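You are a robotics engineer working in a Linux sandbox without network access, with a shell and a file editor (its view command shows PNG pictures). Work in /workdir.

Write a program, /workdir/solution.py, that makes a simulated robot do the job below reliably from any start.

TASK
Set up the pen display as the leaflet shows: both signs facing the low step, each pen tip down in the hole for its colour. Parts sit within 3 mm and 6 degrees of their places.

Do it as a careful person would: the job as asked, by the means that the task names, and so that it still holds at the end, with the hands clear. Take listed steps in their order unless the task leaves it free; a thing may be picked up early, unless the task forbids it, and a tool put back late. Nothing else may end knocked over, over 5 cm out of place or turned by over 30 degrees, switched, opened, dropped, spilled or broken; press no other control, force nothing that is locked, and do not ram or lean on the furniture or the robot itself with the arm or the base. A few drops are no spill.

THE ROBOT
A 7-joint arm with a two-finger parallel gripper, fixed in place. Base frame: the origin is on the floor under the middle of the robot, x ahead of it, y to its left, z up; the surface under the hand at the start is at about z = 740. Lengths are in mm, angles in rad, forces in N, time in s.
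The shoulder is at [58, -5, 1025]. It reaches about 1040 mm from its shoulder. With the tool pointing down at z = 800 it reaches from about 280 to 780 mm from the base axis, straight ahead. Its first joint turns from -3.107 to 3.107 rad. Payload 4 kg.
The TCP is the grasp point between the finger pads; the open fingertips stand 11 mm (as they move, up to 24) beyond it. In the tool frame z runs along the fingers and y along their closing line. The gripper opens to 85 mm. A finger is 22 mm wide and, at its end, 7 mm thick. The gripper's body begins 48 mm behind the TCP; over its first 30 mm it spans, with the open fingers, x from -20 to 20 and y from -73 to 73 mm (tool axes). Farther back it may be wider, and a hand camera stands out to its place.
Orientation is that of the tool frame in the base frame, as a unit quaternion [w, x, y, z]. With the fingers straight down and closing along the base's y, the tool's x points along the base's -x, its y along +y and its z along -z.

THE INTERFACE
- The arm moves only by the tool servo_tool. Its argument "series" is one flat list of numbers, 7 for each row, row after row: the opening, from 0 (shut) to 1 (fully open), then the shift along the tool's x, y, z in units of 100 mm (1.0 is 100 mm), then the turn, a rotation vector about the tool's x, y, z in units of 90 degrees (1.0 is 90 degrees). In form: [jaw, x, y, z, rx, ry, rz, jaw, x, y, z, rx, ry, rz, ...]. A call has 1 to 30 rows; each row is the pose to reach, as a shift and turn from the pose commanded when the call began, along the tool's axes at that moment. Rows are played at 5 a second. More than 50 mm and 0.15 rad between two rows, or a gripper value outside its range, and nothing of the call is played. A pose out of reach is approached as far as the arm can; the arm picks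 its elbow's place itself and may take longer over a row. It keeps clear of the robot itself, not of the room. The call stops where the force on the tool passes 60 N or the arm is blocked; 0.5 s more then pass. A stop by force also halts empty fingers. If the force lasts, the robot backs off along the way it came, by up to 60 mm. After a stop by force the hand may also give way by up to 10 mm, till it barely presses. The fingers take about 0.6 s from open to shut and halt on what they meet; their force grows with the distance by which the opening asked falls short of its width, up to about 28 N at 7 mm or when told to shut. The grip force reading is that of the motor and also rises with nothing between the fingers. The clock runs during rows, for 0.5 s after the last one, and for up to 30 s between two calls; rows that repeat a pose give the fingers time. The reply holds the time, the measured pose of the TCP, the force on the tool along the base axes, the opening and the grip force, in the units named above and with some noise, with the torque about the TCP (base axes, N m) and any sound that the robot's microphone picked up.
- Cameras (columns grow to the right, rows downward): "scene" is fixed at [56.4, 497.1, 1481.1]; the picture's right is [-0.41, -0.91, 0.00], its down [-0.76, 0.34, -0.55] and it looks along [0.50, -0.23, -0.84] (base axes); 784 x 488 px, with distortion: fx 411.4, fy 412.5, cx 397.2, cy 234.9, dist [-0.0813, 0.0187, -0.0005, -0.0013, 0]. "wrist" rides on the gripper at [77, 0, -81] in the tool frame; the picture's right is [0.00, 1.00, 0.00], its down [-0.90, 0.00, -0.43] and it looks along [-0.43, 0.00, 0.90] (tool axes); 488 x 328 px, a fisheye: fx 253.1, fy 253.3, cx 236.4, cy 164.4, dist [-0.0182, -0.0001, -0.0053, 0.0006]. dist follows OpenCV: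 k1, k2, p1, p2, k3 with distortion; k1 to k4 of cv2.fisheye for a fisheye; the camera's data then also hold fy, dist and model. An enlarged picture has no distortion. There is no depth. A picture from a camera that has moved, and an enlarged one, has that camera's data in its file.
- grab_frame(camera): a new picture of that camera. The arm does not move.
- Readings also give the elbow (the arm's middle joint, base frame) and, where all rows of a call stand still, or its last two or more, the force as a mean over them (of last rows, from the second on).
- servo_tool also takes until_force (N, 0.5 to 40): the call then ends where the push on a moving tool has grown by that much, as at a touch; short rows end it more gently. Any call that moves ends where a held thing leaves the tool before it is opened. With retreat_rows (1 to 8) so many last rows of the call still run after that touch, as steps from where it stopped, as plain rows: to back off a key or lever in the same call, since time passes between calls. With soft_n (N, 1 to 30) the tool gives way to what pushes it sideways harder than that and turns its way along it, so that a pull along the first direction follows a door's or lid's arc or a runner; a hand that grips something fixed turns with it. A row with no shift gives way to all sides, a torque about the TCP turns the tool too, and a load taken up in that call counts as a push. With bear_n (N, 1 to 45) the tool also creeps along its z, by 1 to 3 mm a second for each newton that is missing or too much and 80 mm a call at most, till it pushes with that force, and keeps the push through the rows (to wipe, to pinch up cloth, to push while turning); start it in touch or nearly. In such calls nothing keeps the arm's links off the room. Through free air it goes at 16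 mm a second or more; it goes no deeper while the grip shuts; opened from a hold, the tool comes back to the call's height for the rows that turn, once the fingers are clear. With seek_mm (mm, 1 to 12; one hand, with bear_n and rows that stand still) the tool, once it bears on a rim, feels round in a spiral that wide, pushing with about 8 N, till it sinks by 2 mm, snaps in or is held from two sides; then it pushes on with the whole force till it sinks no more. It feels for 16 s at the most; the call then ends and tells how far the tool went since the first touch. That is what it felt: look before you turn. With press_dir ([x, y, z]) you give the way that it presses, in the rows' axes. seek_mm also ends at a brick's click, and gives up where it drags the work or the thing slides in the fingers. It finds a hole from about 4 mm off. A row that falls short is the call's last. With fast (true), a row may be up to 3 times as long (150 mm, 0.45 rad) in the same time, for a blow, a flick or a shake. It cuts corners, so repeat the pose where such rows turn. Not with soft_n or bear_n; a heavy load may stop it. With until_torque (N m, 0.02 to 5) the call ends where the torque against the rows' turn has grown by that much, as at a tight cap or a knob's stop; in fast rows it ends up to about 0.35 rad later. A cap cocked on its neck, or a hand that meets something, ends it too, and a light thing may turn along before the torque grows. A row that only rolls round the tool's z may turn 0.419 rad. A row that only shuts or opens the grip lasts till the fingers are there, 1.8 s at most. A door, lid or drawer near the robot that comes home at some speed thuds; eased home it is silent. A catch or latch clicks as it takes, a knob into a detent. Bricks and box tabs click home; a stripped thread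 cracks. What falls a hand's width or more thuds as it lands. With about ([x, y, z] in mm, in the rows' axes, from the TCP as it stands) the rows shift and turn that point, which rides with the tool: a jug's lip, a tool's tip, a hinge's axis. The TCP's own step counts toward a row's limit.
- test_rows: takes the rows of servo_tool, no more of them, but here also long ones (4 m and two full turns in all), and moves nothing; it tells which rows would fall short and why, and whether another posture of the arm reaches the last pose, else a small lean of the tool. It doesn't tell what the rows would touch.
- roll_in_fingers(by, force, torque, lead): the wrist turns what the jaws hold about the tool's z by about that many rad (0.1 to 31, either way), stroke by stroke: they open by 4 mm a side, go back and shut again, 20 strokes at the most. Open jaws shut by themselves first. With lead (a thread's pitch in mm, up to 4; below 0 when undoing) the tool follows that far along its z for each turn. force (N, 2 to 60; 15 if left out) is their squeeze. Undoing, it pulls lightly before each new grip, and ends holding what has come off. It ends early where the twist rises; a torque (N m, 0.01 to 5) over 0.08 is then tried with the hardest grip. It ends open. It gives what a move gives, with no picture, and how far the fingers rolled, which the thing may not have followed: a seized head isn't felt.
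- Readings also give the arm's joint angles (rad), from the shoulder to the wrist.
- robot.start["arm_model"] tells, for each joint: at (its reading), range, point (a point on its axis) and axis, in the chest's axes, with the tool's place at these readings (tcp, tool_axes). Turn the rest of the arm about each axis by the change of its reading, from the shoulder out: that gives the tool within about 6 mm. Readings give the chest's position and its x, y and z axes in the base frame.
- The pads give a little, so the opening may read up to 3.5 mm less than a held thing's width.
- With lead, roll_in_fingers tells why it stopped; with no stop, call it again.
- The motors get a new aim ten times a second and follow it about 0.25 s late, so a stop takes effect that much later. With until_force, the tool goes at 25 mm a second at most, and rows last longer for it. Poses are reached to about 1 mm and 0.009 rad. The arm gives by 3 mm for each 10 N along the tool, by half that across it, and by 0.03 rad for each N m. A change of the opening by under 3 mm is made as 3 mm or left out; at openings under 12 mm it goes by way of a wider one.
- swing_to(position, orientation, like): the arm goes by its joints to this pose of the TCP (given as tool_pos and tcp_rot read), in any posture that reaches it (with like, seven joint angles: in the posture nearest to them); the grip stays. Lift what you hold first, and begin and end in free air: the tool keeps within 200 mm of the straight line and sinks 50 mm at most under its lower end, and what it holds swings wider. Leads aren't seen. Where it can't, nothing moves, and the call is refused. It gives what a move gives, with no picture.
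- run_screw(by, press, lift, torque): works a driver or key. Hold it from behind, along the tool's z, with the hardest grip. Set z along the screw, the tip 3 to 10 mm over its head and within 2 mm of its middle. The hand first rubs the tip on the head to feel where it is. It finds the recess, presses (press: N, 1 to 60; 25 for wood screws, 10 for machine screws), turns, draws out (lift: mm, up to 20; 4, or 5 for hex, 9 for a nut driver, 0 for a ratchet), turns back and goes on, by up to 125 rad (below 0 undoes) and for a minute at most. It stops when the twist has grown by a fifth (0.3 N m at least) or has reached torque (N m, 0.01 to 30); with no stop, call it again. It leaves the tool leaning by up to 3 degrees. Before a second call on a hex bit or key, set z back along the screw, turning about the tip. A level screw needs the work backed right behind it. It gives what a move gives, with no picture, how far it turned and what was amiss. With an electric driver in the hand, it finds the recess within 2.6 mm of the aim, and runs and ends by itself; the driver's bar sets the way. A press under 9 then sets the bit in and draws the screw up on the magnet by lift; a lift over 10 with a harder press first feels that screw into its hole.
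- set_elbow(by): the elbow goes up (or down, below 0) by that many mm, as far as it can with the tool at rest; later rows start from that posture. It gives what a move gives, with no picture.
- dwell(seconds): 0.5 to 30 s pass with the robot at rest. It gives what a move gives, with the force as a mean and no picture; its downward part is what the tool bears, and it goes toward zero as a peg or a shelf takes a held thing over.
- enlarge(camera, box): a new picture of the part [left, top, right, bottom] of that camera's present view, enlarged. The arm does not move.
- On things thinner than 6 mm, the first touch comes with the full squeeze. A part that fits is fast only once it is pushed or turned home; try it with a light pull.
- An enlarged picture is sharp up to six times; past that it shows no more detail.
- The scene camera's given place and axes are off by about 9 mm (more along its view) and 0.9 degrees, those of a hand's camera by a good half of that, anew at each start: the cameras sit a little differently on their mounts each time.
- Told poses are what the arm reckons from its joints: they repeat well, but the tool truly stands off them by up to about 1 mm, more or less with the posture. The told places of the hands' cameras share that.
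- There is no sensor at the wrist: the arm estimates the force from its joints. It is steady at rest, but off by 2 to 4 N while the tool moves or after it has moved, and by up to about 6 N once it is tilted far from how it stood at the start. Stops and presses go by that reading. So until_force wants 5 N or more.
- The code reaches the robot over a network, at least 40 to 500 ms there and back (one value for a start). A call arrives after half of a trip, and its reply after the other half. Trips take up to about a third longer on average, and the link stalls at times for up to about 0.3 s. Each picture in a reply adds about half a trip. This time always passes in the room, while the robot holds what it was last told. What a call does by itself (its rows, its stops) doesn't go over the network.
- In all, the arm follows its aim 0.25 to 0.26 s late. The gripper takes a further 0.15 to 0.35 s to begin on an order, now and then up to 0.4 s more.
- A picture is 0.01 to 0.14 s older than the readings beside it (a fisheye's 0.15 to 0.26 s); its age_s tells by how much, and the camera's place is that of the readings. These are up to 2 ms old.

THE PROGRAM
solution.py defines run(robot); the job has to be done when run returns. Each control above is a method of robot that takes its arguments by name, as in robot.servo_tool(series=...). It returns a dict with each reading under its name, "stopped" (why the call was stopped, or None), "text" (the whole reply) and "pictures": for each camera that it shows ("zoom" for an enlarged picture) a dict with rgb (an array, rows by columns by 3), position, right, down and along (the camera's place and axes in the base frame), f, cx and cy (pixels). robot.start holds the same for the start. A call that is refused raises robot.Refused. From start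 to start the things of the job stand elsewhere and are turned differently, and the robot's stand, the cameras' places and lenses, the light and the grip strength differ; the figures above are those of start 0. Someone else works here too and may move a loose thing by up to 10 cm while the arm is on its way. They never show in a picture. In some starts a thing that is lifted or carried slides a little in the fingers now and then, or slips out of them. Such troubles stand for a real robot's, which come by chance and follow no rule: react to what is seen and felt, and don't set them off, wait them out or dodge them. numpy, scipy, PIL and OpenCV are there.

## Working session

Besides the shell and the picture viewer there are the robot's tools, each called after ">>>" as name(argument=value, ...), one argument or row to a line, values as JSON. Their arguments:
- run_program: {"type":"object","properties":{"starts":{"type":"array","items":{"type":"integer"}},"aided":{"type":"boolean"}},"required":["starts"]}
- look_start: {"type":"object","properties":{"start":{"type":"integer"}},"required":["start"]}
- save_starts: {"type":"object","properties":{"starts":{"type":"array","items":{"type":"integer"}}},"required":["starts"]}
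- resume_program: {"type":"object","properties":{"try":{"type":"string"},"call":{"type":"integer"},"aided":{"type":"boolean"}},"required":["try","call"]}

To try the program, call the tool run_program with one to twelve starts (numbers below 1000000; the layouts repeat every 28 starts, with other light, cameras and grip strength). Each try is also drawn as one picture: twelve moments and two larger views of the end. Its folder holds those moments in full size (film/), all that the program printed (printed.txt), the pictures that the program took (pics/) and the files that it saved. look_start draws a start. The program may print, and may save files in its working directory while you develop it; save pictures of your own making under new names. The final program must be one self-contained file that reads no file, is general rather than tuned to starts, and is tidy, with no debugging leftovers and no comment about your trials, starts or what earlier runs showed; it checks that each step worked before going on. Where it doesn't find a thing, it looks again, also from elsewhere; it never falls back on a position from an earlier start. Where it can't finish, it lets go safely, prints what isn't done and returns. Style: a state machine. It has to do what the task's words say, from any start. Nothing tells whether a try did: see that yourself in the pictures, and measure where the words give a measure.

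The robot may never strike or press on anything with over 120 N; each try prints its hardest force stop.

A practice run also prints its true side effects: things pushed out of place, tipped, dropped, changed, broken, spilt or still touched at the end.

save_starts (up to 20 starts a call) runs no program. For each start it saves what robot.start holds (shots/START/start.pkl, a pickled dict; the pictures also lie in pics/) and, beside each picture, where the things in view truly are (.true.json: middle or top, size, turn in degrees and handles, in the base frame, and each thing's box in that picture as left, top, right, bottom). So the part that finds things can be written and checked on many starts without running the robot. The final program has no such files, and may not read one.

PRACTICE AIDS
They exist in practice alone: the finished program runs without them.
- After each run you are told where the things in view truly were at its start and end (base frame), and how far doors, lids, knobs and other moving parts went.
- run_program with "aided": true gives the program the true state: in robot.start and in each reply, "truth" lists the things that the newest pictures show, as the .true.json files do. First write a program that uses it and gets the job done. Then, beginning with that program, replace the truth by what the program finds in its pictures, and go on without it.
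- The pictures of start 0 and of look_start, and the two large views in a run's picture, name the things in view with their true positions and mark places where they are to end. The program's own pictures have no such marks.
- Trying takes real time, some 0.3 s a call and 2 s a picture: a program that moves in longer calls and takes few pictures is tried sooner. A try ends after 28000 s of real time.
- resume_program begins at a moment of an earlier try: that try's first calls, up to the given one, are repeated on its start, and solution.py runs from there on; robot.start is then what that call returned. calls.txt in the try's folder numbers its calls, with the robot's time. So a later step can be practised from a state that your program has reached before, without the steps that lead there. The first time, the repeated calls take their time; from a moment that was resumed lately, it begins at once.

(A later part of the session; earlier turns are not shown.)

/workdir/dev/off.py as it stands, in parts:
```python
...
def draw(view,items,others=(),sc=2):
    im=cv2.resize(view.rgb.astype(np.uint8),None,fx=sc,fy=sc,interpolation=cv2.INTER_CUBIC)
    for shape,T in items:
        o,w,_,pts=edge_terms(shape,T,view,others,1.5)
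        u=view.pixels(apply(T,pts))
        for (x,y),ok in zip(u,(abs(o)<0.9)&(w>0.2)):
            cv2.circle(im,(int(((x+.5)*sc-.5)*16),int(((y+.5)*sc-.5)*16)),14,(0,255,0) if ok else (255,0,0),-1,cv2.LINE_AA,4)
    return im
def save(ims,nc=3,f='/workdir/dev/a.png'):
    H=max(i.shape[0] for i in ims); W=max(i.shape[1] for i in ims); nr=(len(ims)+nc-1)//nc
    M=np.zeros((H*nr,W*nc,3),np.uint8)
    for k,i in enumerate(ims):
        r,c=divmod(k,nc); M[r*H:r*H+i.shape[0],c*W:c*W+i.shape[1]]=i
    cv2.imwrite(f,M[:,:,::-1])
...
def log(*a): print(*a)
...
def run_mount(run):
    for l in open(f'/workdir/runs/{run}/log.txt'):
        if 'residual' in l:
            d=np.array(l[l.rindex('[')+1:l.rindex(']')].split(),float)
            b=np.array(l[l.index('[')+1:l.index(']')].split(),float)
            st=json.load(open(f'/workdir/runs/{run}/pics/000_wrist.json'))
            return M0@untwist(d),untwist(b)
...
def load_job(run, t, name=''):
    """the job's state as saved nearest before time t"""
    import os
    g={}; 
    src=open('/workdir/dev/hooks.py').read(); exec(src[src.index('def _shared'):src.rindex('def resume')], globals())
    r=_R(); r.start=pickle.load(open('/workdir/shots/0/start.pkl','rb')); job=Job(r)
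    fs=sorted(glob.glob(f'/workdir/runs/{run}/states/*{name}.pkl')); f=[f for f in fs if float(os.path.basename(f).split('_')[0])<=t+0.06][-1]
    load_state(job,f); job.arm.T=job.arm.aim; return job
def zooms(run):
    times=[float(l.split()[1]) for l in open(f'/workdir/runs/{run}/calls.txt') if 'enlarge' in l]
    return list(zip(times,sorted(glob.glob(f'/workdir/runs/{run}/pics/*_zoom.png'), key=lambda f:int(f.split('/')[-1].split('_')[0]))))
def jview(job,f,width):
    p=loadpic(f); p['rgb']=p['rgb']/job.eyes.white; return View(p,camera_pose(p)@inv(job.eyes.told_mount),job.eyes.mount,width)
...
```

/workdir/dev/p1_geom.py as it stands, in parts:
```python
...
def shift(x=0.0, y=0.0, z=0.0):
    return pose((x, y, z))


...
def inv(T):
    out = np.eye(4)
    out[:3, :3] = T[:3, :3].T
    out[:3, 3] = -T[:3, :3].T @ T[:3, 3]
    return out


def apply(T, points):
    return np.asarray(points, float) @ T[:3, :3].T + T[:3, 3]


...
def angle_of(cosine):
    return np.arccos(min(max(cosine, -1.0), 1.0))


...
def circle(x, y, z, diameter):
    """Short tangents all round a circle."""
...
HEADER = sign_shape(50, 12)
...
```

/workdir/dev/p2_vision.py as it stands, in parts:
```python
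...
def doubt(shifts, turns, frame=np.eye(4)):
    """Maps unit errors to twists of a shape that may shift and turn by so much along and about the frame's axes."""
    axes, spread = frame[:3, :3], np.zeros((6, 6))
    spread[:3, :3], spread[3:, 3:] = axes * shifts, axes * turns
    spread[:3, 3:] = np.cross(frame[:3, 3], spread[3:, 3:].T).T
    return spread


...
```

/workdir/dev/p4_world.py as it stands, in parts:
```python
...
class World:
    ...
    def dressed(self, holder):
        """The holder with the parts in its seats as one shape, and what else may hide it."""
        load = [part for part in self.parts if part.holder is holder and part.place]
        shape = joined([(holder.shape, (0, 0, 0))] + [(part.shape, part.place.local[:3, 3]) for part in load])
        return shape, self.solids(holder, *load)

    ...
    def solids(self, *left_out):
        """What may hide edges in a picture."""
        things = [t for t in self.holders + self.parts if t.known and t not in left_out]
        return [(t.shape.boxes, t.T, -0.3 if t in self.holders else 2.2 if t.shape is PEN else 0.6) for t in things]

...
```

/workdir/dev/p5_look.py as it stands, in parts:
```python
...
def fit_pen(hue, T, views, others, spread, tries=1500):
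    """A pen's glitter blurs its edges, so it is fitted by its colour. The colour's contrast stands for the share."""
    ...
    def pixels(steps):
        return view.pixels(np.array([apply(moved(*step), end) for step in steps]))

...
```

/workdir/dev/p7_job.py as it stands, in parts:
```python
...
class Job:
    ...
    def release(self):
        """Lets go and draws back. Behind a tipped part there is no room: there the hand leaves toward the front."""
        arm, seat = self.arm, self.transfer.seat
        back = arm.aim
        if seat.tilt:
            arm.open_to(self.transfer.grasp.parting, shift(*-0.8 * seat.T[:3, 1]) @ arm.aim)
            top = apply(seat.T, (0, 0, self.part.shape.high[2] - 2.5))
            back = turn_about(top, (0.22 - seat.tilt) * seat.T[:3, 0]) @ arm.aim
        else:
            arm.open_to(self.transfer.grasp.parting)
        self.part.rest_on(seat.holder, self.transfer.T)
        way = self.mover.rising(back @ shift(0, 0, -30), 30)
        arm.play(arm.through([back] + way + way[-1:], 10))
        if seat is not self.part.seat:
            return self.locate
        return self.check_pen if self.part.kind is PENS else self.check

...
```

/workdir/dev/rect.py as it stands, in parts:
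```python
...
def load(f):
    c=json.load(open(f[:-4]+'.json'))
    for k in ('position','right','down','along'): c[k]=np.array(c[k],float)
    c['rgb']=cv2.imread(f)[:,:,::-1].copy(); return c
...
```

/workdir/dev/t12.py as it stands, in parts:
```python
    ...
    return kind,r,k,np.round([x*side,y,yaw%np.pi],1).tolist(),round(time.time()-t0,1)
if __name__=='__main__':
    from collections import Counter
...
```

```bash
cd /workdir/dev; cat > t13.py <<'EOF'
from off import *
run='046_start234'
Z=[z for z in zooms(run) if z[0]>705]
print([(t,f.split('/')[-1]) for t,f in Z])
job=load_job(run,746.6,'choose'); pen=job.world.pens[4]
ims=[]
for t,f in Z:
    if t in (742.0,746.5) or t>798:
        v=jview(job,f,19); im=v.rgb.clip(0,255).astype(np.uint8).copy()
        for p in v.pixels(apply(pen.seat.T,[(0,0,z) for z in range(0,146,12)])): cv2.circle(im,(int(p[0]),int(p[1])),2,(255,0,0),-1)
        s=520/max(im.shape); ims.append(cv2.resize(im,None,fx=s,fy=s,interpolation=cv2.INTER_AREA))
save(ims,3)
EOF
python3 t13.py
```

```text
[(709.1, '331_zoom.png'), (710.0, '332_zoom.png'), (727.7, '341_zoom.png'), (732.4, '343_zoom.png'), (742.0, '348_zoom.png'), (746.5, '350_zoom.png'), (753.5, '354_zoom.png'), (754.4, '355_zoom.png'), (771.8, '363_zoom.png'), (776.4, '365_zoom.png'), (787.8, '370_zoom.png'), (794.8, '374_zoom.png'), (799.5, '376_zoom.png'), (804.6, '378_zoom.png'), (809.9, '380_zoom.png')]
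```

View /workdir/dev/a.png

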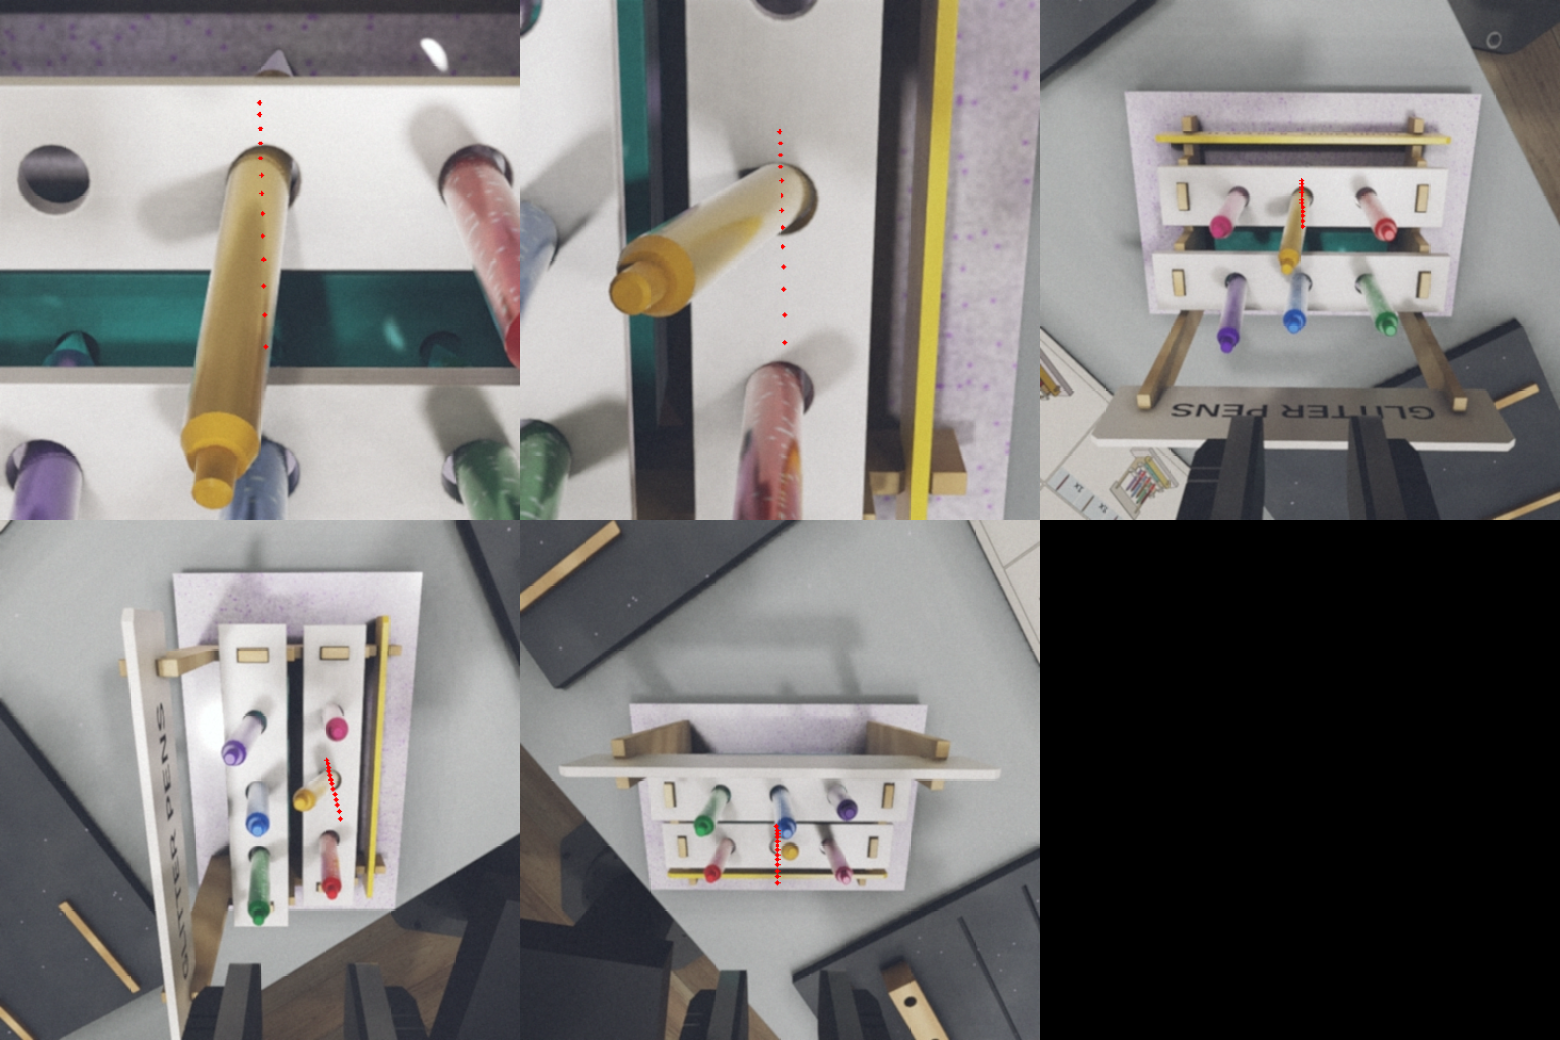

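```bash
cd /workdir/dev; cat > t14.py <<'EOF'
from off import *
import re
from multiprocessing import Pool
def one(run):
    L=open(f'/workdir/runs/{run}/log.txt').read().split('\n'); Z=zooms(run); out=[]
    st=[(k,l) for k,l in enumerate(L) if l.startswith('[')]
    ends={m[1]:m[2] for m in (re.match(r'  END (\w+ pen) (.*)',l) for l in L) if m}
    for (k,l),(k2,l2) in zip(st,st[1:]):
        t2=float(l2[1:l2.index(']')])
        if 'check_pen' in l and 'choose' in l2:
            name=' '.join(l.split()[2:4]); job=load_job(run,t2+0.6,'choose'); pen=[p for p in job.world.pens if p.name==name][0]
            views=[jview(job,f,19) for t,f in Z if t<t2+0.6][-2:]; pens=[pen]; tag='chk'
        elif 'inspect' in l and 'park' in l2:
            job=load_job(run,t2,'choose'); views=[jview(job,f,19) for t,f in Z][-3:]; pens=job.world.pens; tag='ins'
        else: continue
        for pen in pens:
            if not pen.done: continue
            fit=fit_pen(pen.hue,pen.T,views,job.world.solids(pen),doubt([1.5,1.5,4],[0.08,0.08,1e-4],shift(0,0,58)),3000)
            S=inv(pen.T)@fit.T
            out.append((run,tag,pen.name,round(fit.share,2),round(np.degrees(angle_of(S[2,2])),1),(apply(S,(0,0,145))-[0,0,145]).round(1).tolist(),S[:3,3].round(1).tolist(),ends.get(pen.name)))
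    return out
if __name__=='__main__':
    R=[r for o in Pool(4).map(one,sorted(os.path.basename(d) for d in glob.glob('/workdir/runs/046_*'))) for r in o]
    pickle.dump(R,open('/tmp/R.pkl','wb'))
    for tag in ('chk','ins'):
        G=[r for r in R if r[1]==tag and not (r[0].endswith('234') and r[2]=='gold pen')]
        print(tag,len(G),'share',np.percentile([r[3] for r in G],[0,5,50]),'tilt',np.percentile([r[4] for r in G],[50,95,100]),'top z',np.percentile([r[5][2] for r in G],[0,5,50,95,100]),'tip r',np.percentile([np.hypot(*r[6][:2]) for r in G],[50,95,100]))
    for r in R:
        if r[4]>4.5 or abs(r[5][2])>2.5 or r[3]<0.65: print(r)
EOF
nproc; time python3 t14.py
```

```text
2
Still running in the background as job /tmp/bash_jobs.1000/d104a037326a (pid 13433).
```

```bash
cd /workdir/runs; for d in 02[5-9]_* 03[0-9]_* 04[0-9]_*; do [ -f $d/log.txt ] && grep "^  holder" $d/log.txt | sed 's/[][]/ /g' | awk -v d=$d '{s=$(NF-1); if (s<0.70) printf "%s %s %.1f %.3f %s %s\n", d, $2, sqrt($(NF-7)^2+$(NF-6)^2), $(NF-2), s, $NF}'; done | grep -v 046_start237 | sort -k5 -n | awk '{print}' | head -90; top -bn1 | head -14
```

```text
033_start112 base 0.0 -0.000 0.0 0
033_start112 base 0.0 0.000 0.0 0
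026_start101 pen 0.1 0.003 0.12 47
026_start101 pen 3.0 -0.001 0.16 78
032_start109 base 0.5 -0.003 0.21 152
032_start109 base 2.1 -0.002 0.22 218
032_start109 base 0.2 -0.002 0.31 224
032_start109 base 0.4 -0.002 0.31 224
032_start109 base 0.4 -0.003 0.33 281
032_start109 base 0.5 -0.002 0.33 284
032_start109 base 0.5 -0.002 0.34 291
032_start109 base 0.7 -0.002 0.34 291
032_start109 base 0.5 -0.002 0.35 301
032_start109 base 0.5 -0.002 0.35 303
032_start109 base 0.5 -0.003 0.35 299
032_start109 base 0.6 -0.002 0.35 295
032_start109 base 0.6 -0.002 0.35 300
032_start109 base 0.6 -0.003 0.35 303
032_start109 base 0.7 -0.003 0.35 295
039_start212 base 0.4 0.001 0.35 412
039_start212 base 0.5 0.000 0.35 410
039_start212 base 0.6 0.001 0.35 322
032_start109 base 0.7 -0.002 0.36 307
032_start109 base 0.7 -0.003 0.36 306
039_start212 base 0.1 -0.000 0.36 250
039_start212 base 0.2 0.001 0.36 409
039_start212 base 0.3 0.001 0.36 416
039_start212 base 0.4 0.000 0.36 423
039_start212 base 0.5 0.003 0.36 424
039_start212 base 0.8 0.001 0.36 418
032_start109 base 0.5 -0.003 0.37 314
032_start109 base 0.7 -0.003 0.37 315
039_start212 base 0.1 -0.000 0.37 256
039_start212 base 0.4 0.000 0.37 429
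039_start212 base 0.4 0.000 0.37 433
039_start212 base 0.5 0.000 0.37 424
039_start212 base 0.5 0.001 0.37 430
039_start212 base 0.7 0.001 0.37 428
039_start212 base 0.7 0.001 0.37 434
039_start212 base 0.1 -0.000 0.38 258
039_start212 base 0.2 0.000 0.38 261
039_start212 base 0.2 0.000 0.38 445
039_start212 base 0.2 0.001 0.38 412
039_start212 base 0.4 0.001 0.38 405
039_start212 base 0.4 0.000 0.39 458
039_start212 base 0.8 0.000 0.39 435
039_start212 base 0.2 0.000 0.4 276
039_start212 base 0.3 0.000 0.4 470
039_start212 base 0.3 0.001 0.4 425
039_start212 base 0.5 0.001 0.41 453
026_start105 parts 1.3 0.000 0.44 51
039_start212 base 0.3 -0.001 0.44 301
039_start212 base 0.3 -0.001 0.44 305
029_start101 pen 5.2 0.032 0.45 187
034_start113 pen 6.9 0.003 0.46 239
046_start235 parts 0.2 -0.001 0.46 177
046_start235 parts 0.3 -0.002 0.46 177
046_start235 parts 0.6 -0.002 0.46 181
030_start107 parts 4.2 0.022 0.48 113
046_start235 parts 0.7 -0.001 0.48 192
033_start112 base 0.5 0.001 0.5 1
034_start109 pen 0.9 -0.006 0.5 215
029_start101 parts 0.2 -0.001 0.51 122
029_start101 pen 4.4 0.034 0.51 256
046_start235 parts 0.7 -0.000 0.51 155
039_start212 base 0.3 -0.000 0.52 277
029_start105 parts 0.7 -0.000 0.53 59
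033_start111 parts 0.6 0.000 0.54 416
033_start111 parts 0.5 -0.000 0.56 433
029_start101 pen 0.5 -0.002 0.57 329
030_start106 parts 2.9 0.001 0.57 68
046_start235 parts 1.2 0.000 0.6 372
038_start118 base 2.8 -0.001 0.61 239
029_start101 pen 5.5 -0.047 0.63 347
039_start216 base 0.5 -0.000 0.63 109
032_start105 parts 0.3 0.001 0.64 72
033_start115 parts 1.0 0.000 0.64 391
034_start109 parts 1.1 0.000 0.64 276
038_start119 base 1.1 0.005 0.64 185
044_start225 parts 0.2 0.000 0.64 161
044_start225 parts 0.2 0.005 0.64 55
046_start232 parts 1.5 0.001 0.64 270
029_start101 base 0.4 0.001 0.65 608
030_start105 base 0.3 -0.001 0.65 345
032_start109 parts 0.5 -0.002 0.65 214
032_start109 parts 0.7 -0.000 0.65 284
042_start217 parts 1.2 -0.002 0.65 265
025_start25 base 0.4 0.000 0.66 299
030_start105 base 0.4 -0.001 0.66 352
032_start105 parts 0.8 -0.000 0.66 76
top - 01:09:32 up 15:52,  0 users,  load average: 6.79, 5.92, 4.14
Tasks: 86 total, 5 running, 81 sleep, 0 d-sleep, 0 stopped, 0 zombie
%Cpu(s): 90.2 us,  9.8 sy,  0.0 ni,  0.0 id,  0.0 wa,  0.0 hi,  0.0 si,  0.0 st 
MiB Mem :   3984.7 total,    761.8 free,   3224.0 used,    221.9 buff/cache     
MiB Swap:      0.0 total,      0.0 free,      0.0 used.    760.7 avail Mem 

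  PID USER      PR  NI    VIRT    RES    SHR S  %CPU  %MEM     TIME+ COMMAND
13467 agent     20   0  919340 384480  20584 R  74.2   9.4   0:18.41 python3.13
13478 agent     20   0 1084180 518948  17816 R  49.5  12.7   0:00.64 python3.13
13452 agent     20   0 1618608   1.1g  14040 R  44.5  27.6   1:54.74 python3.13
13459 agent     20   0 1487536 944724  13992 R  39.6  23.2   0:48.36 python3.13
    1 root      10 -10   66716  14548   9956 S   0.0   0.4   5:08.14 process_a+
    2 root      20   0       0      0      0 S   0.0   0.0   0:00.02 kthreadd
    3 root      20   0       0      0      0 S   0.0   0.0   0:00.00 pool_work+
```

```bash
kill -- -$(cat /tmp/bash_jobs.1000/d104a037326a/pid); sleep 1; cd /workdir/dev; python3 - <<'EOF'
s=open('t14.py').read()
s=s[:s.index("if __name__")]+'''
if len(sys.argv)>1:
    pickle.dump(one(sys.argv[1]),open(f'/tmp/R_{sys.argv[1]}.pkl','wb'))
else:
    R=[r for f in sorted(glob.glob('/tmp/R_*.pkl')) for r in pickle.load(open(f,'rb'))]
    for tag in ('chk','ins'):
        G=[r for r in R if r[1]==tag and not (r[0].endswith('234') and r[2]=='gold pen')]
        print(tag,len(G),'share',np.percentile([r[3] for r in G],[0,5,50]),'tilt',np.percentile([r[4] for r in G],[50,95,100]),'top z',np.percentile([r[5][2] for r in G],[0,5,50,95,100]),'tip r',np.percentile([np.hypot(*r[6][:2]) for r in G],[50,95,100]))
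    for r in R:
        if r[4]>4.5 or abs(r[5][2])>2.5 or r[3]<0.65: print(r)
'''
open('t14.py','w').write(s)
EOF
export OMP_NUM_THREADS=1 OPENBLAS_NUM_THREADS=1; time (ls ../runs | grep 046_ | xargs -P2 -n1 python3 t14.py); python3 t14.py
```

```text
chk 70 share [0.65 0.73 0.92] tilt [2.5 3.9 4.7] top z [0.7   1.315 3.3   5.2   5.6  ] tip r [2.896 5.017 6.801]
ins 71 share [0.73  0.795 0.87 ] tilt [2.5 4.5 5.8] top z [1.2  2.25 4.5  6.85 7.1 ] tip r [2.953 6.032 9.437]
('046_start232', 'chk', 'green pen', 0.79, np.float64(3.6), [4.2, -1.1, 2.9], [-4.8, 0.3, 3.2], '[-2.2  1.3  0. ] 2.6 2')
('046_start232', 'chk', 'blue pen', 0.93, np.float64(2.8), [-4.4, -2.4, 4.3], [2.7, -3.6, 4.5], '[1.1 1.3 0. ] 1.7 3')
('046_start232', 'chk', 'pink pen', 0.85, np.float64(1.5), [-2.3, -3.3, 4.7], [-1.2, 0.3, 4.8], '[0.6 1.6 0. ] 1.7 2')
('046_start232', 'ins', 'green pen', 0.79, np.float64(2.6), [3.4, -2.4, 3.9], [-3.2, -3.0, 4.1], '[-2.2  1.3  0. ] 2.6 2')
('046_start232', 'ins', 'blue pen', 0.94, np.float64(2.9), [-3.8, -3.9, 5.5], [-1.2, 2.9, 5.7], '[1.1 1.3 0. ] 1.7 3')
('046_start232', 'ins', 'purple pen', 0.88, np.float64(2.1), [1.5, -2.3, 3.8], [-2.2, 1.5, 3.9], '[-1.7  1.6  0. ] 2.3 1')
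('046_start232', 'ins', 'red pen', 0.93, np.float64(2.3), [1.8, -3.9, 6.4], [-1.2, 1.2, 6.5], '[-1.9  1.   0. ] 2.1 2')
('046_start232', 'ins', 'gold pen', 0.83, np.float64(1.9), [1.8, -2.7, 4.9], [-2.9, -1.5, 5.0], '[-0.7  1.8  0. ] 1.9 1')
('046_start232', 'ins', 'pink pen', 0.81, np.float64(2.5), [-1.7, -3.9, 5.5], [-3.0, 2.3, 5.6], '[0.6 1.6 0. ] 1.7 2')
('046_start233', 'chk', 'blue pen', 0.99, np.float64(2.0), [3.3, -3.1, 4.1], [-0.5, 0.4, 4.2], '[-2.   2.9  0. ] 3.5 2')
('046_start233', 'chk', 'gold pen', 0.97, np.float64(1.5), [3.1, -2.5, 5.2], [-0.7, -1.4, 5.3], '[-1.9 -0.5  0. ] 1.9 2')
('046_start233', 'chk', 'pink pen', 0.9, np.float64(3.9), [-3.1, -3.2, 4.1], [5.0, 2.5, 4.4], '[1.1 2.7 0. ] 2.9 2')
('046_start233', 'ins', 'blue pen', 0.94, np.float64(2.8), [2.9, -3.6, 5.3], [0.7, 3.1, 5.4], '[-2.   2.9  0. ] 3.5 2')
('046_start233', 'ins', 'purple pen', 0.83, np.float64(1.6), [1.1, -2.3, 3.6], [-0.6, 1.4, 3.7], '[-1.2  2.5  0. ] 2.8 1')
('046_start233', 'ins', 'red pen', 0.92, np.float64(0.8), [-0.0, 1.7, 4.5], [1.2, -0.1, 4.6], '[-0.5  0.2  0. ] 0.5 1')
('046_start233', 'ins', 'gold pen', 0.92, np.float64(0.9), [3.2, 1.9, 6.3], [1.3, 0.8, 6.3], '[-1.9 -0.5  0. ] 1.9 2')
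('046_start233', 'ins', 'pink pen', 0.86, np.float64(4.2), [-3.9, -3.5, 4.7], [6.1, -0.2, 5.1], '[1.1 2.7 0. ] 2.9 2')
('046_start234', 'chk', 'blue pen', 0.96, np.float64(3.9), [-2.5, 4.8, 3.9], [3.6, -3.0, 4.3], '[ 1.9 -1.   0. ] 2.2 3')
('046_start234', 'chk', 'purple pen', 0.91, np.float64(3.2), [-1.3, -5.3, 5.2], [3.4, 1.2, 5.4], '[-1.1  1.8  0. ] 2.1 4')
('046_start234', 'chk', 'red pen', 0.97, np.float64(2.7), [5.5, -3.0, 3.8], [0.3, 1.4, 4.0], '[-1.8  2.8  0. ] 3.3 2')
('046_start234', 'chk', 'gold pen', 0.99, np.float64(13.8), [-7.7, -21.4, 5.3], [4.2, 11.0, 9.4], '[2.2 5.4 4. ] 7.1 14')
('046_start234', 'chk', 'pink pen', 0.73, np.float64(1.9), [-2.3, -2.3, 4.5], [2.5, -1.9, 4.6], '[1.2 1.8 0. ] 2.1 2')
('046_start234', 'ins', 'blue pen', 0.88, np.float64(4.3), [-4.8, 5.0, 4.2], [2.0, -3.5, 4.6], '[ 1.9 -1.   0. ] 2.2 3')
('046_start234', 'ins', 'purple pen', 0.83, np.float64(3.8), [2.6, -5.5, 4.0], [-1.9, 3.0, 4.3], '[-1.1  1.8  0. ] 2.1 4')
('046_start234', 'ins', 'red pen', 0.88, np.float64(2.5), [2.7, -3.8, 5.3], [0.9, 2.3, 5.4], '[-1.8  2.8  0. ] 3.3 2')
('046_start234', 'ins', 'gold pen', 0.81, np.float64(14.0), [-8.9, -20.4, 6.4], [5.3, 11.7, 10.7], '[2.2 5.4 4. ] 7.1 14')
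('046_start234', 'ins', 'pink pen', 0.84, np.float64(4.5), [-4.2, -3.4, 4.5], [5.1, 3.4, 4.9], '[1.2 1.8 0. ] 2.1 2')
('046_start235', 'chk', 'red pen', 0.97, np.float64(1.4), [-0.2, -1.6, 2.8], [2.6, 0.8, 2.9], '[-2.4  1.5  0. ] 2.8 2')
('046_start235', 'chk', 'gold pen', 0.96, np.float64(1.1), [0.2, -2.1, 3.3], [2.1, -0.2, 3.4], '[-0.6  2.3  0. ] 2.4 3')
('046_start235', 'chk', 'pink pen', 0.94, np.float64(3.8), [-2.8, 4.1, 5.3], [3.4, -3.1, 5.6], '[ 0.8 -1.3  0. ] 1.5 3')
('046_start235', 'ins', 'green pen', 0.87, np.float64(2.5), [3.7, -2.8, 3.7], [-0.5, 2.0, 3.8], '[-1.6  1.2  0. ] 2.0 2')
('046_start235', 'ins', 'blue pen', 0.95, np.float64(2.8), [-3.4, -4.2, 5.8], [-0.8, 2.5, 5.9], '[0.6 1.1 0. ] 1.2 3')
('046_start235', 'ins', 'purple pen', 0.88, np.float64(3.3), [4.8, -3.0, 4.3], [-2.3, 1.3, 4.5], '[-1.7  1.3  0. ] 2.2 2')
('046_start235', 'ins', 'red pen', 0.93, np.float64(2.0), [3.5, -2.9, 4.7], [0.2, 0.8, 4.8], '[-2.4  1.5  0. ] 2.8 2')
('046_start235', 'ins', 'gold pen', 0.85, np.float64(2.8), [-0.3, -5.0, 5.5], [2.6, 1.6, 5.7], '[-0.6  2.3  0. ] 2.4 3')
('046_start235', 'ins', 'pink pen', 0.9, np.float64(1.6), [-2.9, 3.4, 5.0], [0.1, 0.9, 5.0], '[ 0.8 -1.3  0. ] 1.5 3')
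('046_start236', 'chk', 'blue pen', 0.99, np.float64(2.0), [0.7, -3.4, 5.3], [2.8, 1.1, 5.4], '[0.2 1.5 0. ] 1.5 2')
('046_start236', 'chk', 'purple pen', 0.91, np.float64(1.8), [-0.7, -2.2, 4.1], [3.2, 0.2, 4.1], '[1.  1.1 0. ] 1.5 2')
('046_start236', 'chk', 'red pen', 0.97, np.float64(1.7), [0.2, -3.0, 4.8], [2.3, 0.7, 4.8], '[1.2 1.4 0. ] 1.8 1')
('046_start236', 'chk', 'gold pen', 0.95, np.float64(1.9), [-0.9, -2.9, 4.3], [2.6, 0.2, 4.3], '[1.8 2.  0. ] 2.7 1')
('046_start236', 'chk', 'pink pen', 0.92, np.float64(2.8), [3.4, 1.8, 3.7], [-0.8, -3.8, 3.9], '[ 0.  -0.9  0. ] 0.9 1')
('046_start236', 'ins', 'green pen', 0.78, np.float64(2.3), [4.3, 1.7, 2.9], [-0.9, -1.2, 3.0], '[-1.2 -0.3  0. ] 1.2 2')
('046_start236', 'ins', 'blue pen', 0.95, np.float64(2.3), [0.7, -2.9, 6.9], [0.9, 2.8, 7.0], '[0.2 1.5 0. ] 1.5 2')
('046_start236', 'ins', 'purple pen', 0.89, np.float64(0.8), [-0.9, -2.0, 5.3], [0.9, -1.4, 5.3], '[1.  1.1 0. ] 1.5 2')
('046_start236', 'ins', 'red pen', 0.85, np.float64(1.8), [-0.2, -3.4, 4.0], [2.4, 0.2, 4.0], '[1.2 1.4 0. ] 1.8 1')
('046_start236', 'ins', 'gold pen', 0.84, np.float64(1.5), [-0.9, -2.2, 4.7], [2.6, -0.7, 4.7], '[1.8 2.  0. ] 2.7 1')
('046_start236', 'ins', 'pink pen', 0.86, np.float64(3.0), [3.1, 2.9, 4.5], [-2.4, -2.3, 4.7], '[ 0.  -0.9  0. ] 0.9 1')
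('046_start237', 'chk', 'green pen', 0.9, np.float64(1.1), [1.1, -2.8, 4.3], [1.2, -0.1, 4.3], '[-1.1  1.   0. ] 1.5 2')
('046_start237', 'chk', 'blue pen', 0.94, np.float64(2.2), [-0.1, -3.0, 3.2], [4.4, 0.3, 3.3], '[-0.9  1.7  0. ] 1.9 1')
('046_start237', 'chk', 'purple pen', 0.93, np.float64(2.6), [0.6, -2.6, 2.6], [6.8, -0.1, 2.8], '[-1.3  1.2  0. ] 1.8 2')
('046_start237', 'chk', 'red pen', 0.95, np.float64(3.2), [3.2, -3.9, 3.5], [-2.4, 1.9, 3.7], '[-2.2  2.1  0. ] 3.0 3')
('046_start237', 'chk', 'pink pen', 0.88, np.float64(2.0), [-0.6, -3.4, 4.2], [2.8, 0.2, 4.3], '[-0.2  1.9  0. ] 1.9 1')
('046_start237', 'ins', 'green pen', 0.82, np.float64(2.2), [2.0, -3.4, 3.1], [2.8, 2.0, 3.2], '[-1.1  1.   0. ] 1.5 2')
('046_start237', 'ins', 'blue pen', 0.87, np.float64(2.6), [0.2, -2.7, 4.2], [2.2, 3.6, 4.4], '[-0.9  1.7  0. ] 1.9 1')
('046_start237', 'ins', 'purple pen', 0.9, np.float64(1.9), [3.3, -2.2, 4.7], [-1.0, 0.3, 4.8], '[-1.3  1.2  0. ] 1.8 2')
('046_start237', 'ins', 'pink pen', 0.87, np.float64(3.9), [-1.4, -3.0, 2.9], [8.0, 0.3, 3.2], '[-0.2  1.9  0. ] 1.9 1')
('046_start238', 'chk', 'blue pen', 0.92, np.float64(4.5), [-2.9, 4.7, 5.1], [1.0, -5.9, 5.6], '[ 0.5 -1.2  0. ] 1.3 3')
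('046_start238', 'chk', 'red pen', 1.0, np.float64(2.5), [-0.1, -3.6, 3.1], [0.5, 2.7, 3.2], '[0.5 1.5 0. ] 1.5 2')
('046_start238', 'chk', 'gold pen', 0.83, np.float64(1.6), [-0.1, -3.5, 5.1], [-1.1, 0.6, 5.2], '[-0.1  2.   0. ] 2.0 2')
('046_start238', 'chk', 'pink pen', 0.9, np.float64(1.4), [0.5, -2.6, 5.1], [0.1, 0.9, 5.2], '[-0.1  1.7  0. ] 1.7 1')
('046_start238', 'ins', 'green pen', 0.73, np.float64(2.1), [4.2, 2.2, 4.2], [-0.6, -0.1, 4.3], '[1.  1.9 0. ] 2.1 2')
('046_start238', 'ins', 'blue pen', 0.87, np.float64(3.0), [-3.5, 4.6, 5.2], [1.6, -0.9, 5.4], '[ 0.5 -1.2  0. ] 1.3 3')
('046_start238', 'ins', 'purple pen', 0.8, np.float64(2.5), [1.1, -2.7, 3.8], [-3.2, 2.0, 4.0], '[-0.4  1.5  0. ] 1.6 1')
('046_start238', 'ins', 'red pen', 0.93, np.float64(2.0), [-2.9, -3.2, 6.9], [-2.0, 1.8, 7.0], '[0.5 1.5 0. ] 1.5 2')
('046_start238', 'ins', 'gold pen', 0.85, np.float64(3.6), [-0.3, -4.3, 6.8], [-1.4, 4.8, 7.0], '[-0.1  2.   0. ] 2.0 2')
('046_start238', 'ins', 'pink pen', 0.85, np.float64(2.9), [0.2, -3.6, 6.8], [-1.2, 3.6, 7.0], '[-0.1  1.7  0. ] 1.7 1')
('046_start239', 'chk', 'blue pen', 0.97, np.float64(2.2), [-1.4, -3.0, 3.1], [2.8, 0.4, 3.2], '[-0.4  1.8  0. ] 1.9 1')
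('046_start239', 'chk', 'purple pen', 0.87, np.float64(4.7), [-5.3, 3.8, 3.9], [4.3, -2.9, 4.4], '[0.9 0.  0. ] 0.9 2')
('046_start239', 'chk', 'red pen', 0.96, np.float64(2.7), [-0.6, 4.2, 3.3], [1.7, -2.1, 3.4], '[ 1.9 -1.5  0. ] 2.4 2')
('046_start239', 'chk', 'gold pen', 0.94, np.float64(1.4), [-1.5, -3.1, 3.4], [0.3, -0.1, 3.4], '[1.6 1.4 0. ] 2.2 1')
('046_start239', 'chk', 'pink pen', 0.88, np.float64(1.6), [-0.8, -2.2, 3.6], [2.6, 0.1, 3.6], '[0.2 2.8 0. ] 2.8 1')
('046_start239', 'ins', 'blue pen', 0.93, np.float64(1.6), [0.1, -2.0, 4.4], [1.4, 2.0, 4.5], '[-0.4  1.8  0. ] 1.9 1')
('046_start239', 'ins', 'purple pen', 0.88, np.float64(4.1), [-3.3, 3.9, 3.2], [4.1, -3.2, 3.6], '[0.9 0.  0. ] 0.9 2')
('046_start239', 'ins', 'red pen', 0.92, np.float64(3.0), [-2.3, 4.3, 4.1], [3.0, -1.2, 4.3], '[ 1.9 -1.5  0. ] 2.4 2')
('046_start239', 'ins', 'gold pen', 0.87, np.float64(1.6), [-0.2, -2.5, 5.4], [-0.3, 1.4, 5.4], '[1.6 1.4 0. ] 2.2 1')
('046_start239', 'ins', 'pink pen', 0.86, np.float64(2.0), [0.9, -2.2, 6.3], [1.2, 2.8, 6.4], '[0.2 2.8 0. ] 2.8 1')
('046_start240', 'chk', 'blue pen', 0.94, np.float64(3.1), [-1.8, 3.5, 3.7], [1.1, -3.7, 3.9], '[ 0.2 -1.   0. ] 1.0 2')
('046_start240', 'chk', 'purple pen', 0.92, np.float64(2.6), [0.4, -4.5, 3.0], [-3.1, 1.0, 3.2], '[-1.6  2.1  0. ] 2.6 2')
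('046_start240', 'chk', 'red pen', 0.99, np.float64(2.5), [2.9, -2.3, 5.2], [-3.4, -2.4, 5.4], '[-1.1  1.1  0. ] 1.5 2')
('046_start240', 'chk', 'gold pen', 0.98, np.float64(0.9), [1.0, -2.3, 5.6], [-1.1, -1.4, 5.6], '[-1.  2.  0.] 2.3 1')
('046_start240', 'ins', 'green pen', 0.86, np.float64(1.9), [-2.5, 3.0, 3.7], [-0.7, -1.4, 3.8], '[ 0.1 -0.9  0. ] 1.0 2')
('046_start240', 'ins', 'blue pen', 0.89, np.float64(3.2), [-2.3, 4.4, 4.0], [-1.2, -3.5, 4.2], '[ 0.2 -1.   0. ] 1.0 2')
('046_start240', 'ins', 'purple pen', 0.89, np.float64(2.5), [1.3, -3.5, 3.7], [-2.6, 1.4, 3.9], '[-1.6  2.1  0. ] 2.6 2')
('046_start240', 'ins', 'red pen', 0.96, np.float64(3.2), [3.4, -3.0, 5.7], [-3.2, 1.5, 5.9], '[-1.1  1.1  0. ] 1.5 2')
('046_start240', 'ins', 'gold pen', 0.86, np.float64(2.3), [2.5, -2.8, 7.0], [-0.4, 2.1, 7.1], '[-1.  2.  0.] 2.3 1')
('046_start240', 'ins', 'pink pen', 0.87, np.float64(2.7), [2.1, -2.7, 5.1], [-3.6, 1.2, 5.3], '[-1.  2.  0.] 2.2 1')
('046_start241', 'chk', 'green pen', 0.88, np.float64(2.9), [2.8, -2.3, 3.3], [-4.1, 0.3, 3.5], '[1.7 1.7 0. ] 2.4 1')
('046_start241', 'chk', 'blue pen', 0.98, np.float64(2.5), [3.7, -2.8, 3.2], [-1.4, 0.8, 3.4], '[-0.7  1.   0. ] 1.2 2')
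('046_start241', 'chk', 'purple pen', 0.92, np.float64(2.8), [-0.4, 3.3, 3.6], [0.2, -3.7, 3.8], '[ 0.4 -0.9  0. ] 0.9 1')
('046_start241', 'chk', 'gold pen', 1.0, np.float64(2.0), [3.1, 1.1, 4.2], [-0.2, -2.9, 4.3], '[-1.   0.8  0. ] 1.3 1')
('046_start241', 'chk', 'pink pen', 0.87, np.float64(2.9), [-2.7, -3.8, 2.9], [-1.4, 3.4, 3.0], '[1.8 1.6 0. ] 2.4 2')
('046_start241', 'ins', 'green pen', 0.8, np.float64(1.6), [-2.1, -2.0, 2.8], [-0.1, 1.6, 2.8], '[1.7 1.7 0. ] 2.4 1')
('046_start241', 'ins', 'blue pen', 0.92, np.float64(2.6), [4.3, -2.1, 4.5], [-2.0, -0.3, 4.6], '[-0.7  1.   0. ] 1.2 2')
('046_start241', 'ins', 'purple pen', 0.9, np.float64(2.0), [0.6, 3.8, 3.4], [-2.0, -0.6, 3.5], '[ 0.4 -0.9  0. ] 0.9 1')
('046_start241', 'ins', 'red pen', 0.94, np.float64(2.6), [-1.9, -3.7, 6.7], [-2.0, 2.8, 6.9], '[1.4 1.5 0. ] 2.0 2')
('046_start241', 'ins', 'gold pen', 0.92, np.float64(2.2), [3.7, 0.4, 6.8], [-0.5, -3.2, 6.9], '[-1.   0.8  0. ] 1.3 1')
('046_start241', 'ins', 'pink pen', 0.87, np.float64(1.8), [-1.5, -3.3, 6.8], [-2.9, 1.0, 6.9], '[1.8 1.6 0. ] 2.4 2')
('046_start242', 'chk', 'purple pen', 0.86, np.float64(2.6), [0.5, -4.3, 3.2], [-3.6, 0.8, 3.4], '[0.  1.4 0. ] 1.4 2')
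('046_start242', 'chk', 'red pen', 0.97, np.float64(3.0), [3.7, -2.9, 3.8], [-2.8, 1.0, 4.0], '[-1.   0.7  0. ] 1.2 2')
('046_start242', 'chk', 'gold pen', 0.96, np.float64(2.1), [2.0, -2.6, 5.2], [-2.6, 0.3, 5.3], '[-0.5  0.9  0. ] 1.0 2')
('046_start242', 'ins', 'blue pen', 0.83, np.float64(5.8), [-1.5, -5.6, 1.2], [-2.5, 9.1, 1.9], '[0.9 1.5 0. ] 1.8 2')
('046_start242', 'ins', 'red pen', 0.9, np.float64(3.1), [3.2, -3.4, 6.1], [-2.6, 1.9, 6.3], '[-1.   0.7  0. ] 1.2 2')
('046_start242', 'ins', 'gold pen', 0.82, np.float64(4.5), [4.2, -3.4, 4.4], [-5.5, 2.3, 4.8], '[-0.5  0.9  0. ] 1.0 2')
('046_start242', 'ins', 'pink pen', 0.85, np.float64(2.2), [-3.5, 1.6, 3.9], [1.9, -0.1, 4.0], '[ 2.  -1.4  0. ] 2.5 2')
('046_start243', 'chk', 'green pen', 0.82, np.float64(2.8), [4.1, -0.3, 2.8], [-2.9, -0.5, 3.0], '[-1.9 -1.5  0. ] 2.4 3')
('046_start243', 'chk', 'blue pen', 0.93, np.float64(1.9), [0.9, -3.1, 2.7], [-2.2, 0.6, 2.8], '[-0.5 -1.2  0. ] 1.3 1')
('046_start243', 'chk', 'purple pen', 0.88, np.float64(3.0), [0.7, 3.8, 3.4], [-0.5, -3.8, 3.6], '[-0.1  1.1  0. ] 1.1 1')
('046_start243', 'chk', 'red pen', 0.96, np.float64(2.6), [-0.8, 4.1, 3.9], [-0.2, -2.5, 4.1], '[0.1 1.9 0. ] 1.9 2')
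('046_start243', 'chk', 'gold pen', 0.97, np.float64(3.6), [4.6, -3.6, 3.1], [-3.4, 0.7, 3.4], '[-2.1  2.4  0. ] 3.2 2')
('046_start243', 'chk', 'pink pen', 0.84, np.float64(2.9), [-0.4, -4.8, 3.8], [-1.6, 2.4, 4.0], '[-0.7  2.7  0. ] 2.8 2')
('046_start243', 'ins', 'green pen', 0.84, np.float64(4.5), [4.2, 5.2, 3.4], [-4.3, -2.2, 3.9], '[-1.9 -1.5  0. ] 2.4 3')
('046_start243', 'ins', 'blue pen', 0.91, np.float64(2.5), [0.0, 4.2, 4.7], [-1.8, -1.8, 4.9], '[-0.5 -1.2  0. ] 1.3 1')
('046_start243', 'ins', 'purple pen', 0.86, np.float64(1.3), [0.2, -1.2, 3.6], [-1.8, 1.4, 3.6], '[-0.1  1.1  0. ] 1.1 1')
('046_start243', 'ins', 'red pen', 0.93, np.float64(2.7), [0.7, -3.6, 5.2], [-2.5, 2.4, 5.3], '[0.1 1.9 0. ] 1.9 2')
('046_start243', 'ins', 'gold pen', 0.88, np.float64(3.6), [4.5, -3.5, 7.1], [-1.3, 3.5, 7.4], '[-2.1  2.4  0. ] 3.2 2')
('046_start243', 'ins', 'pink pen', 0.84, np.float64(3.1), [0.8, -4.4, 5.3], [-2.9, 2.6, 5.5], '[-0.7  2.7  0. ] 2.8 2')
real	1m12.534s
user	2m3.884s
sys	0m9.605s
```

```bash
cd /workdir/runs; grep -E "^\[|TROUBLE|spot|holder parts" 046_start235/log.txt | sed 's/ J \[.*//; s/  */ /g' | sed -n '/carry low rail/,/approach green/p' | cut -c1-90 | awk '{printf "%s | ", $0} END {print ""}' | cut -c1-6000; cd ../dev; cat > t15.py <<'EOF'
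from off import *
run='046_start237'
job=load_job(run,431.9,'insert'); w=job.world
Z=[z for z in zooms(run) if 410<z[0]<433]; print(Z)
shape,others=w.dressed(w.base); ims=[]
for t,f in Z[-4:]:
    v=jview(job,f,4.2); job.arm.T=v.carrier; shape,others=w.dressed(w.base)
    im=draw(v,[(shape,w.base.T),(HEADER,job.part.T)],others,1); s=760/max(im.shape); ims.append(cv2.resize(im,None,fx=s,fy=s))
save(ims,2)
EOF
python3 t15.py
```

```text
[289] carry low rail | TROUBLE the fingers are empty 290.9 0.0 stopped in row 6: the held thing left the tool; th | [291] recover low rail | [295] survey low rail |  holder parts board [ 0.01 1.17 -0.573 -0. 0. 0. ] 0.6 372 |  spot parts board [243.349 572.52 757.448 -0.001 0.001 -0.806] 0.8 498 | [312] choose low rail | [312] search low rail | [348] choose low rail | [348] approach low rail | [356] take low rail | [365] carry low rail | [380] insert low rail | [384] release low rail | [389] check low rail | [389] choose low rail | [389] approach high rail | [400] take high rail | [407] carry high rail | [425] insert high rail | [430] release high rail | [435] check high rail | [435] choose high rail | [435] approach price sign | [442] take price sign | [450] carry price sign | TROUBLE the fingers are empty 452.5 0.0 stopped in row 6: the held thing left the tool; th | [452] recover price sign | [457] survey price sign |  holder parts board [-0.226 -0.588 0.559 -0. -0. -0.001] 0.81 326 | [470] choose price sign | [470] search price sign | [515] choose price sign | [515] approach header sign | [529] take header sign | [536] carry header sign | [549] insert header sign | [555] release header sign | [560] check header sign | [575] choose header sign | [575] drag price sign | [596] locate price sign | [608] choose price sign | [608] drag price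 sign | [634] locate price sign | [647] choose price sign | [647] drag price sign | [673] locate price sign | [685] choose price sign | [685] drag price sign | [712] locate price sign | [724] choose price sign | [724] approach price sign | [736] take price sign | [748] carry price sign |  holder parts board [ 0.635 -0.203 -0.086 0. 0. -0. ] 0.51 155 | [760] follow_holder price sign |  spot parts board [242.747 571.951 757.468 0. 0.001 -0.805] 0.81 354 | [771] rethink price sign | [771] carry price sign |  holder parts board [ 0.135 -0.073 0.438 0. -0. -0.001] 0.46 177 | [786] follow_holder price sign |  spot parts board [243.007 571.942 757.401 0.001 0. -0.805] 0.79 342 | [796] rethink price sign | [796] carry price sign |  holder parts board [-0.049 -0.269 0.552 0. 0. -0.002] 0.46 177 | [811] follow_holder price sign |  spot parts board [242.916 572.164 757.397 0. 0.001 -0.805] 0.83 361 | [822] rethink price sign | [822] carry price sign |  holder parts board [ 0.317 -0.501 0.504 0. -0. -0.002] 0.46 181 | [838] follow_holder price sign |  spot parts board [242.994 572.25 757.375 0. 0. -0.805] 0.79 343 | [849] rethink price sign | [849] carry price sign |  holder parts board [-0.167 -0.663 0.668 0. -0. -0.001] 0.48 192 | [864] follow_holder price sign |  spot parts board [242.863 571.904 757.461 0. 0.001 -0.805] 0.82 355 | [875] rethink price sign | [875] put_back price sign | [910] survey price sign |  holder parts board [ 0.143 0.026 0.546 -0. -0. -0.003] 0.75 328 | [928] locate price sign | [945] choose price sign | [945] drag price sign | [978] locate price sign | [993] search price sign | [1046] choose price sign | [1046] approach price sign | [1058] take price sign | [1070] carry price sign |  holder parts board [-0.104 0.271 0.062 -0. 0. 0.001] 0.98 123 | [1086] insert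 price sign |  holder parts board [ 0.171 0.012 0.063 0. -0. 0. ] 0.86 44 | [1089] release price sign | [1094] locate price sign | [1105] choose price sign | [1105] approach price sign | [1115] take price sign | [1126] carry price sign |  holder parts board [-0.245 0.253 -0.113 0. 0. 0.001] 0.8 198 | [1144] insert price sign |  holder parts board [-0.271 -0.047 -0.147 0. -0. -0.002] 0.81 192 | [1148] release price sign | [1153] locate price sign | [1166] choose price sign | [1166] approach price sign | [1186] take price sign | [1196] carry price sign | [1215] insert price sign | [1219] release price sign | [1224] locate price sign | [1240] choose price sign | [1240] approach price sign | [1247] take price sign | [1255] carry price sign | [1268] insert price sign | [1273] release price sign | [1278] check price sign | [1292] choose price sign | [1292] approach green pen | 
[(415.9, '/workdir/runs/046_start237/pics/225_zoom.png'), (416.3, '/workdir/runs/046_start237/pics/226_zoom.png'), (420.0, '/workdir/runs/046_start237/pics/228_zoom.png'), (424.5, '/workdir/runs/046_start237/pics/231_zoom.png'), (426.3, '/workdir/runs/046_start237/pics/234_zoom.png'), (430.8, '/workdir/runs/046_start237/pics/237_zoom.png'), (432.6, '/workdir/runs/046_start237/pics/239_zoom.png')]
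```

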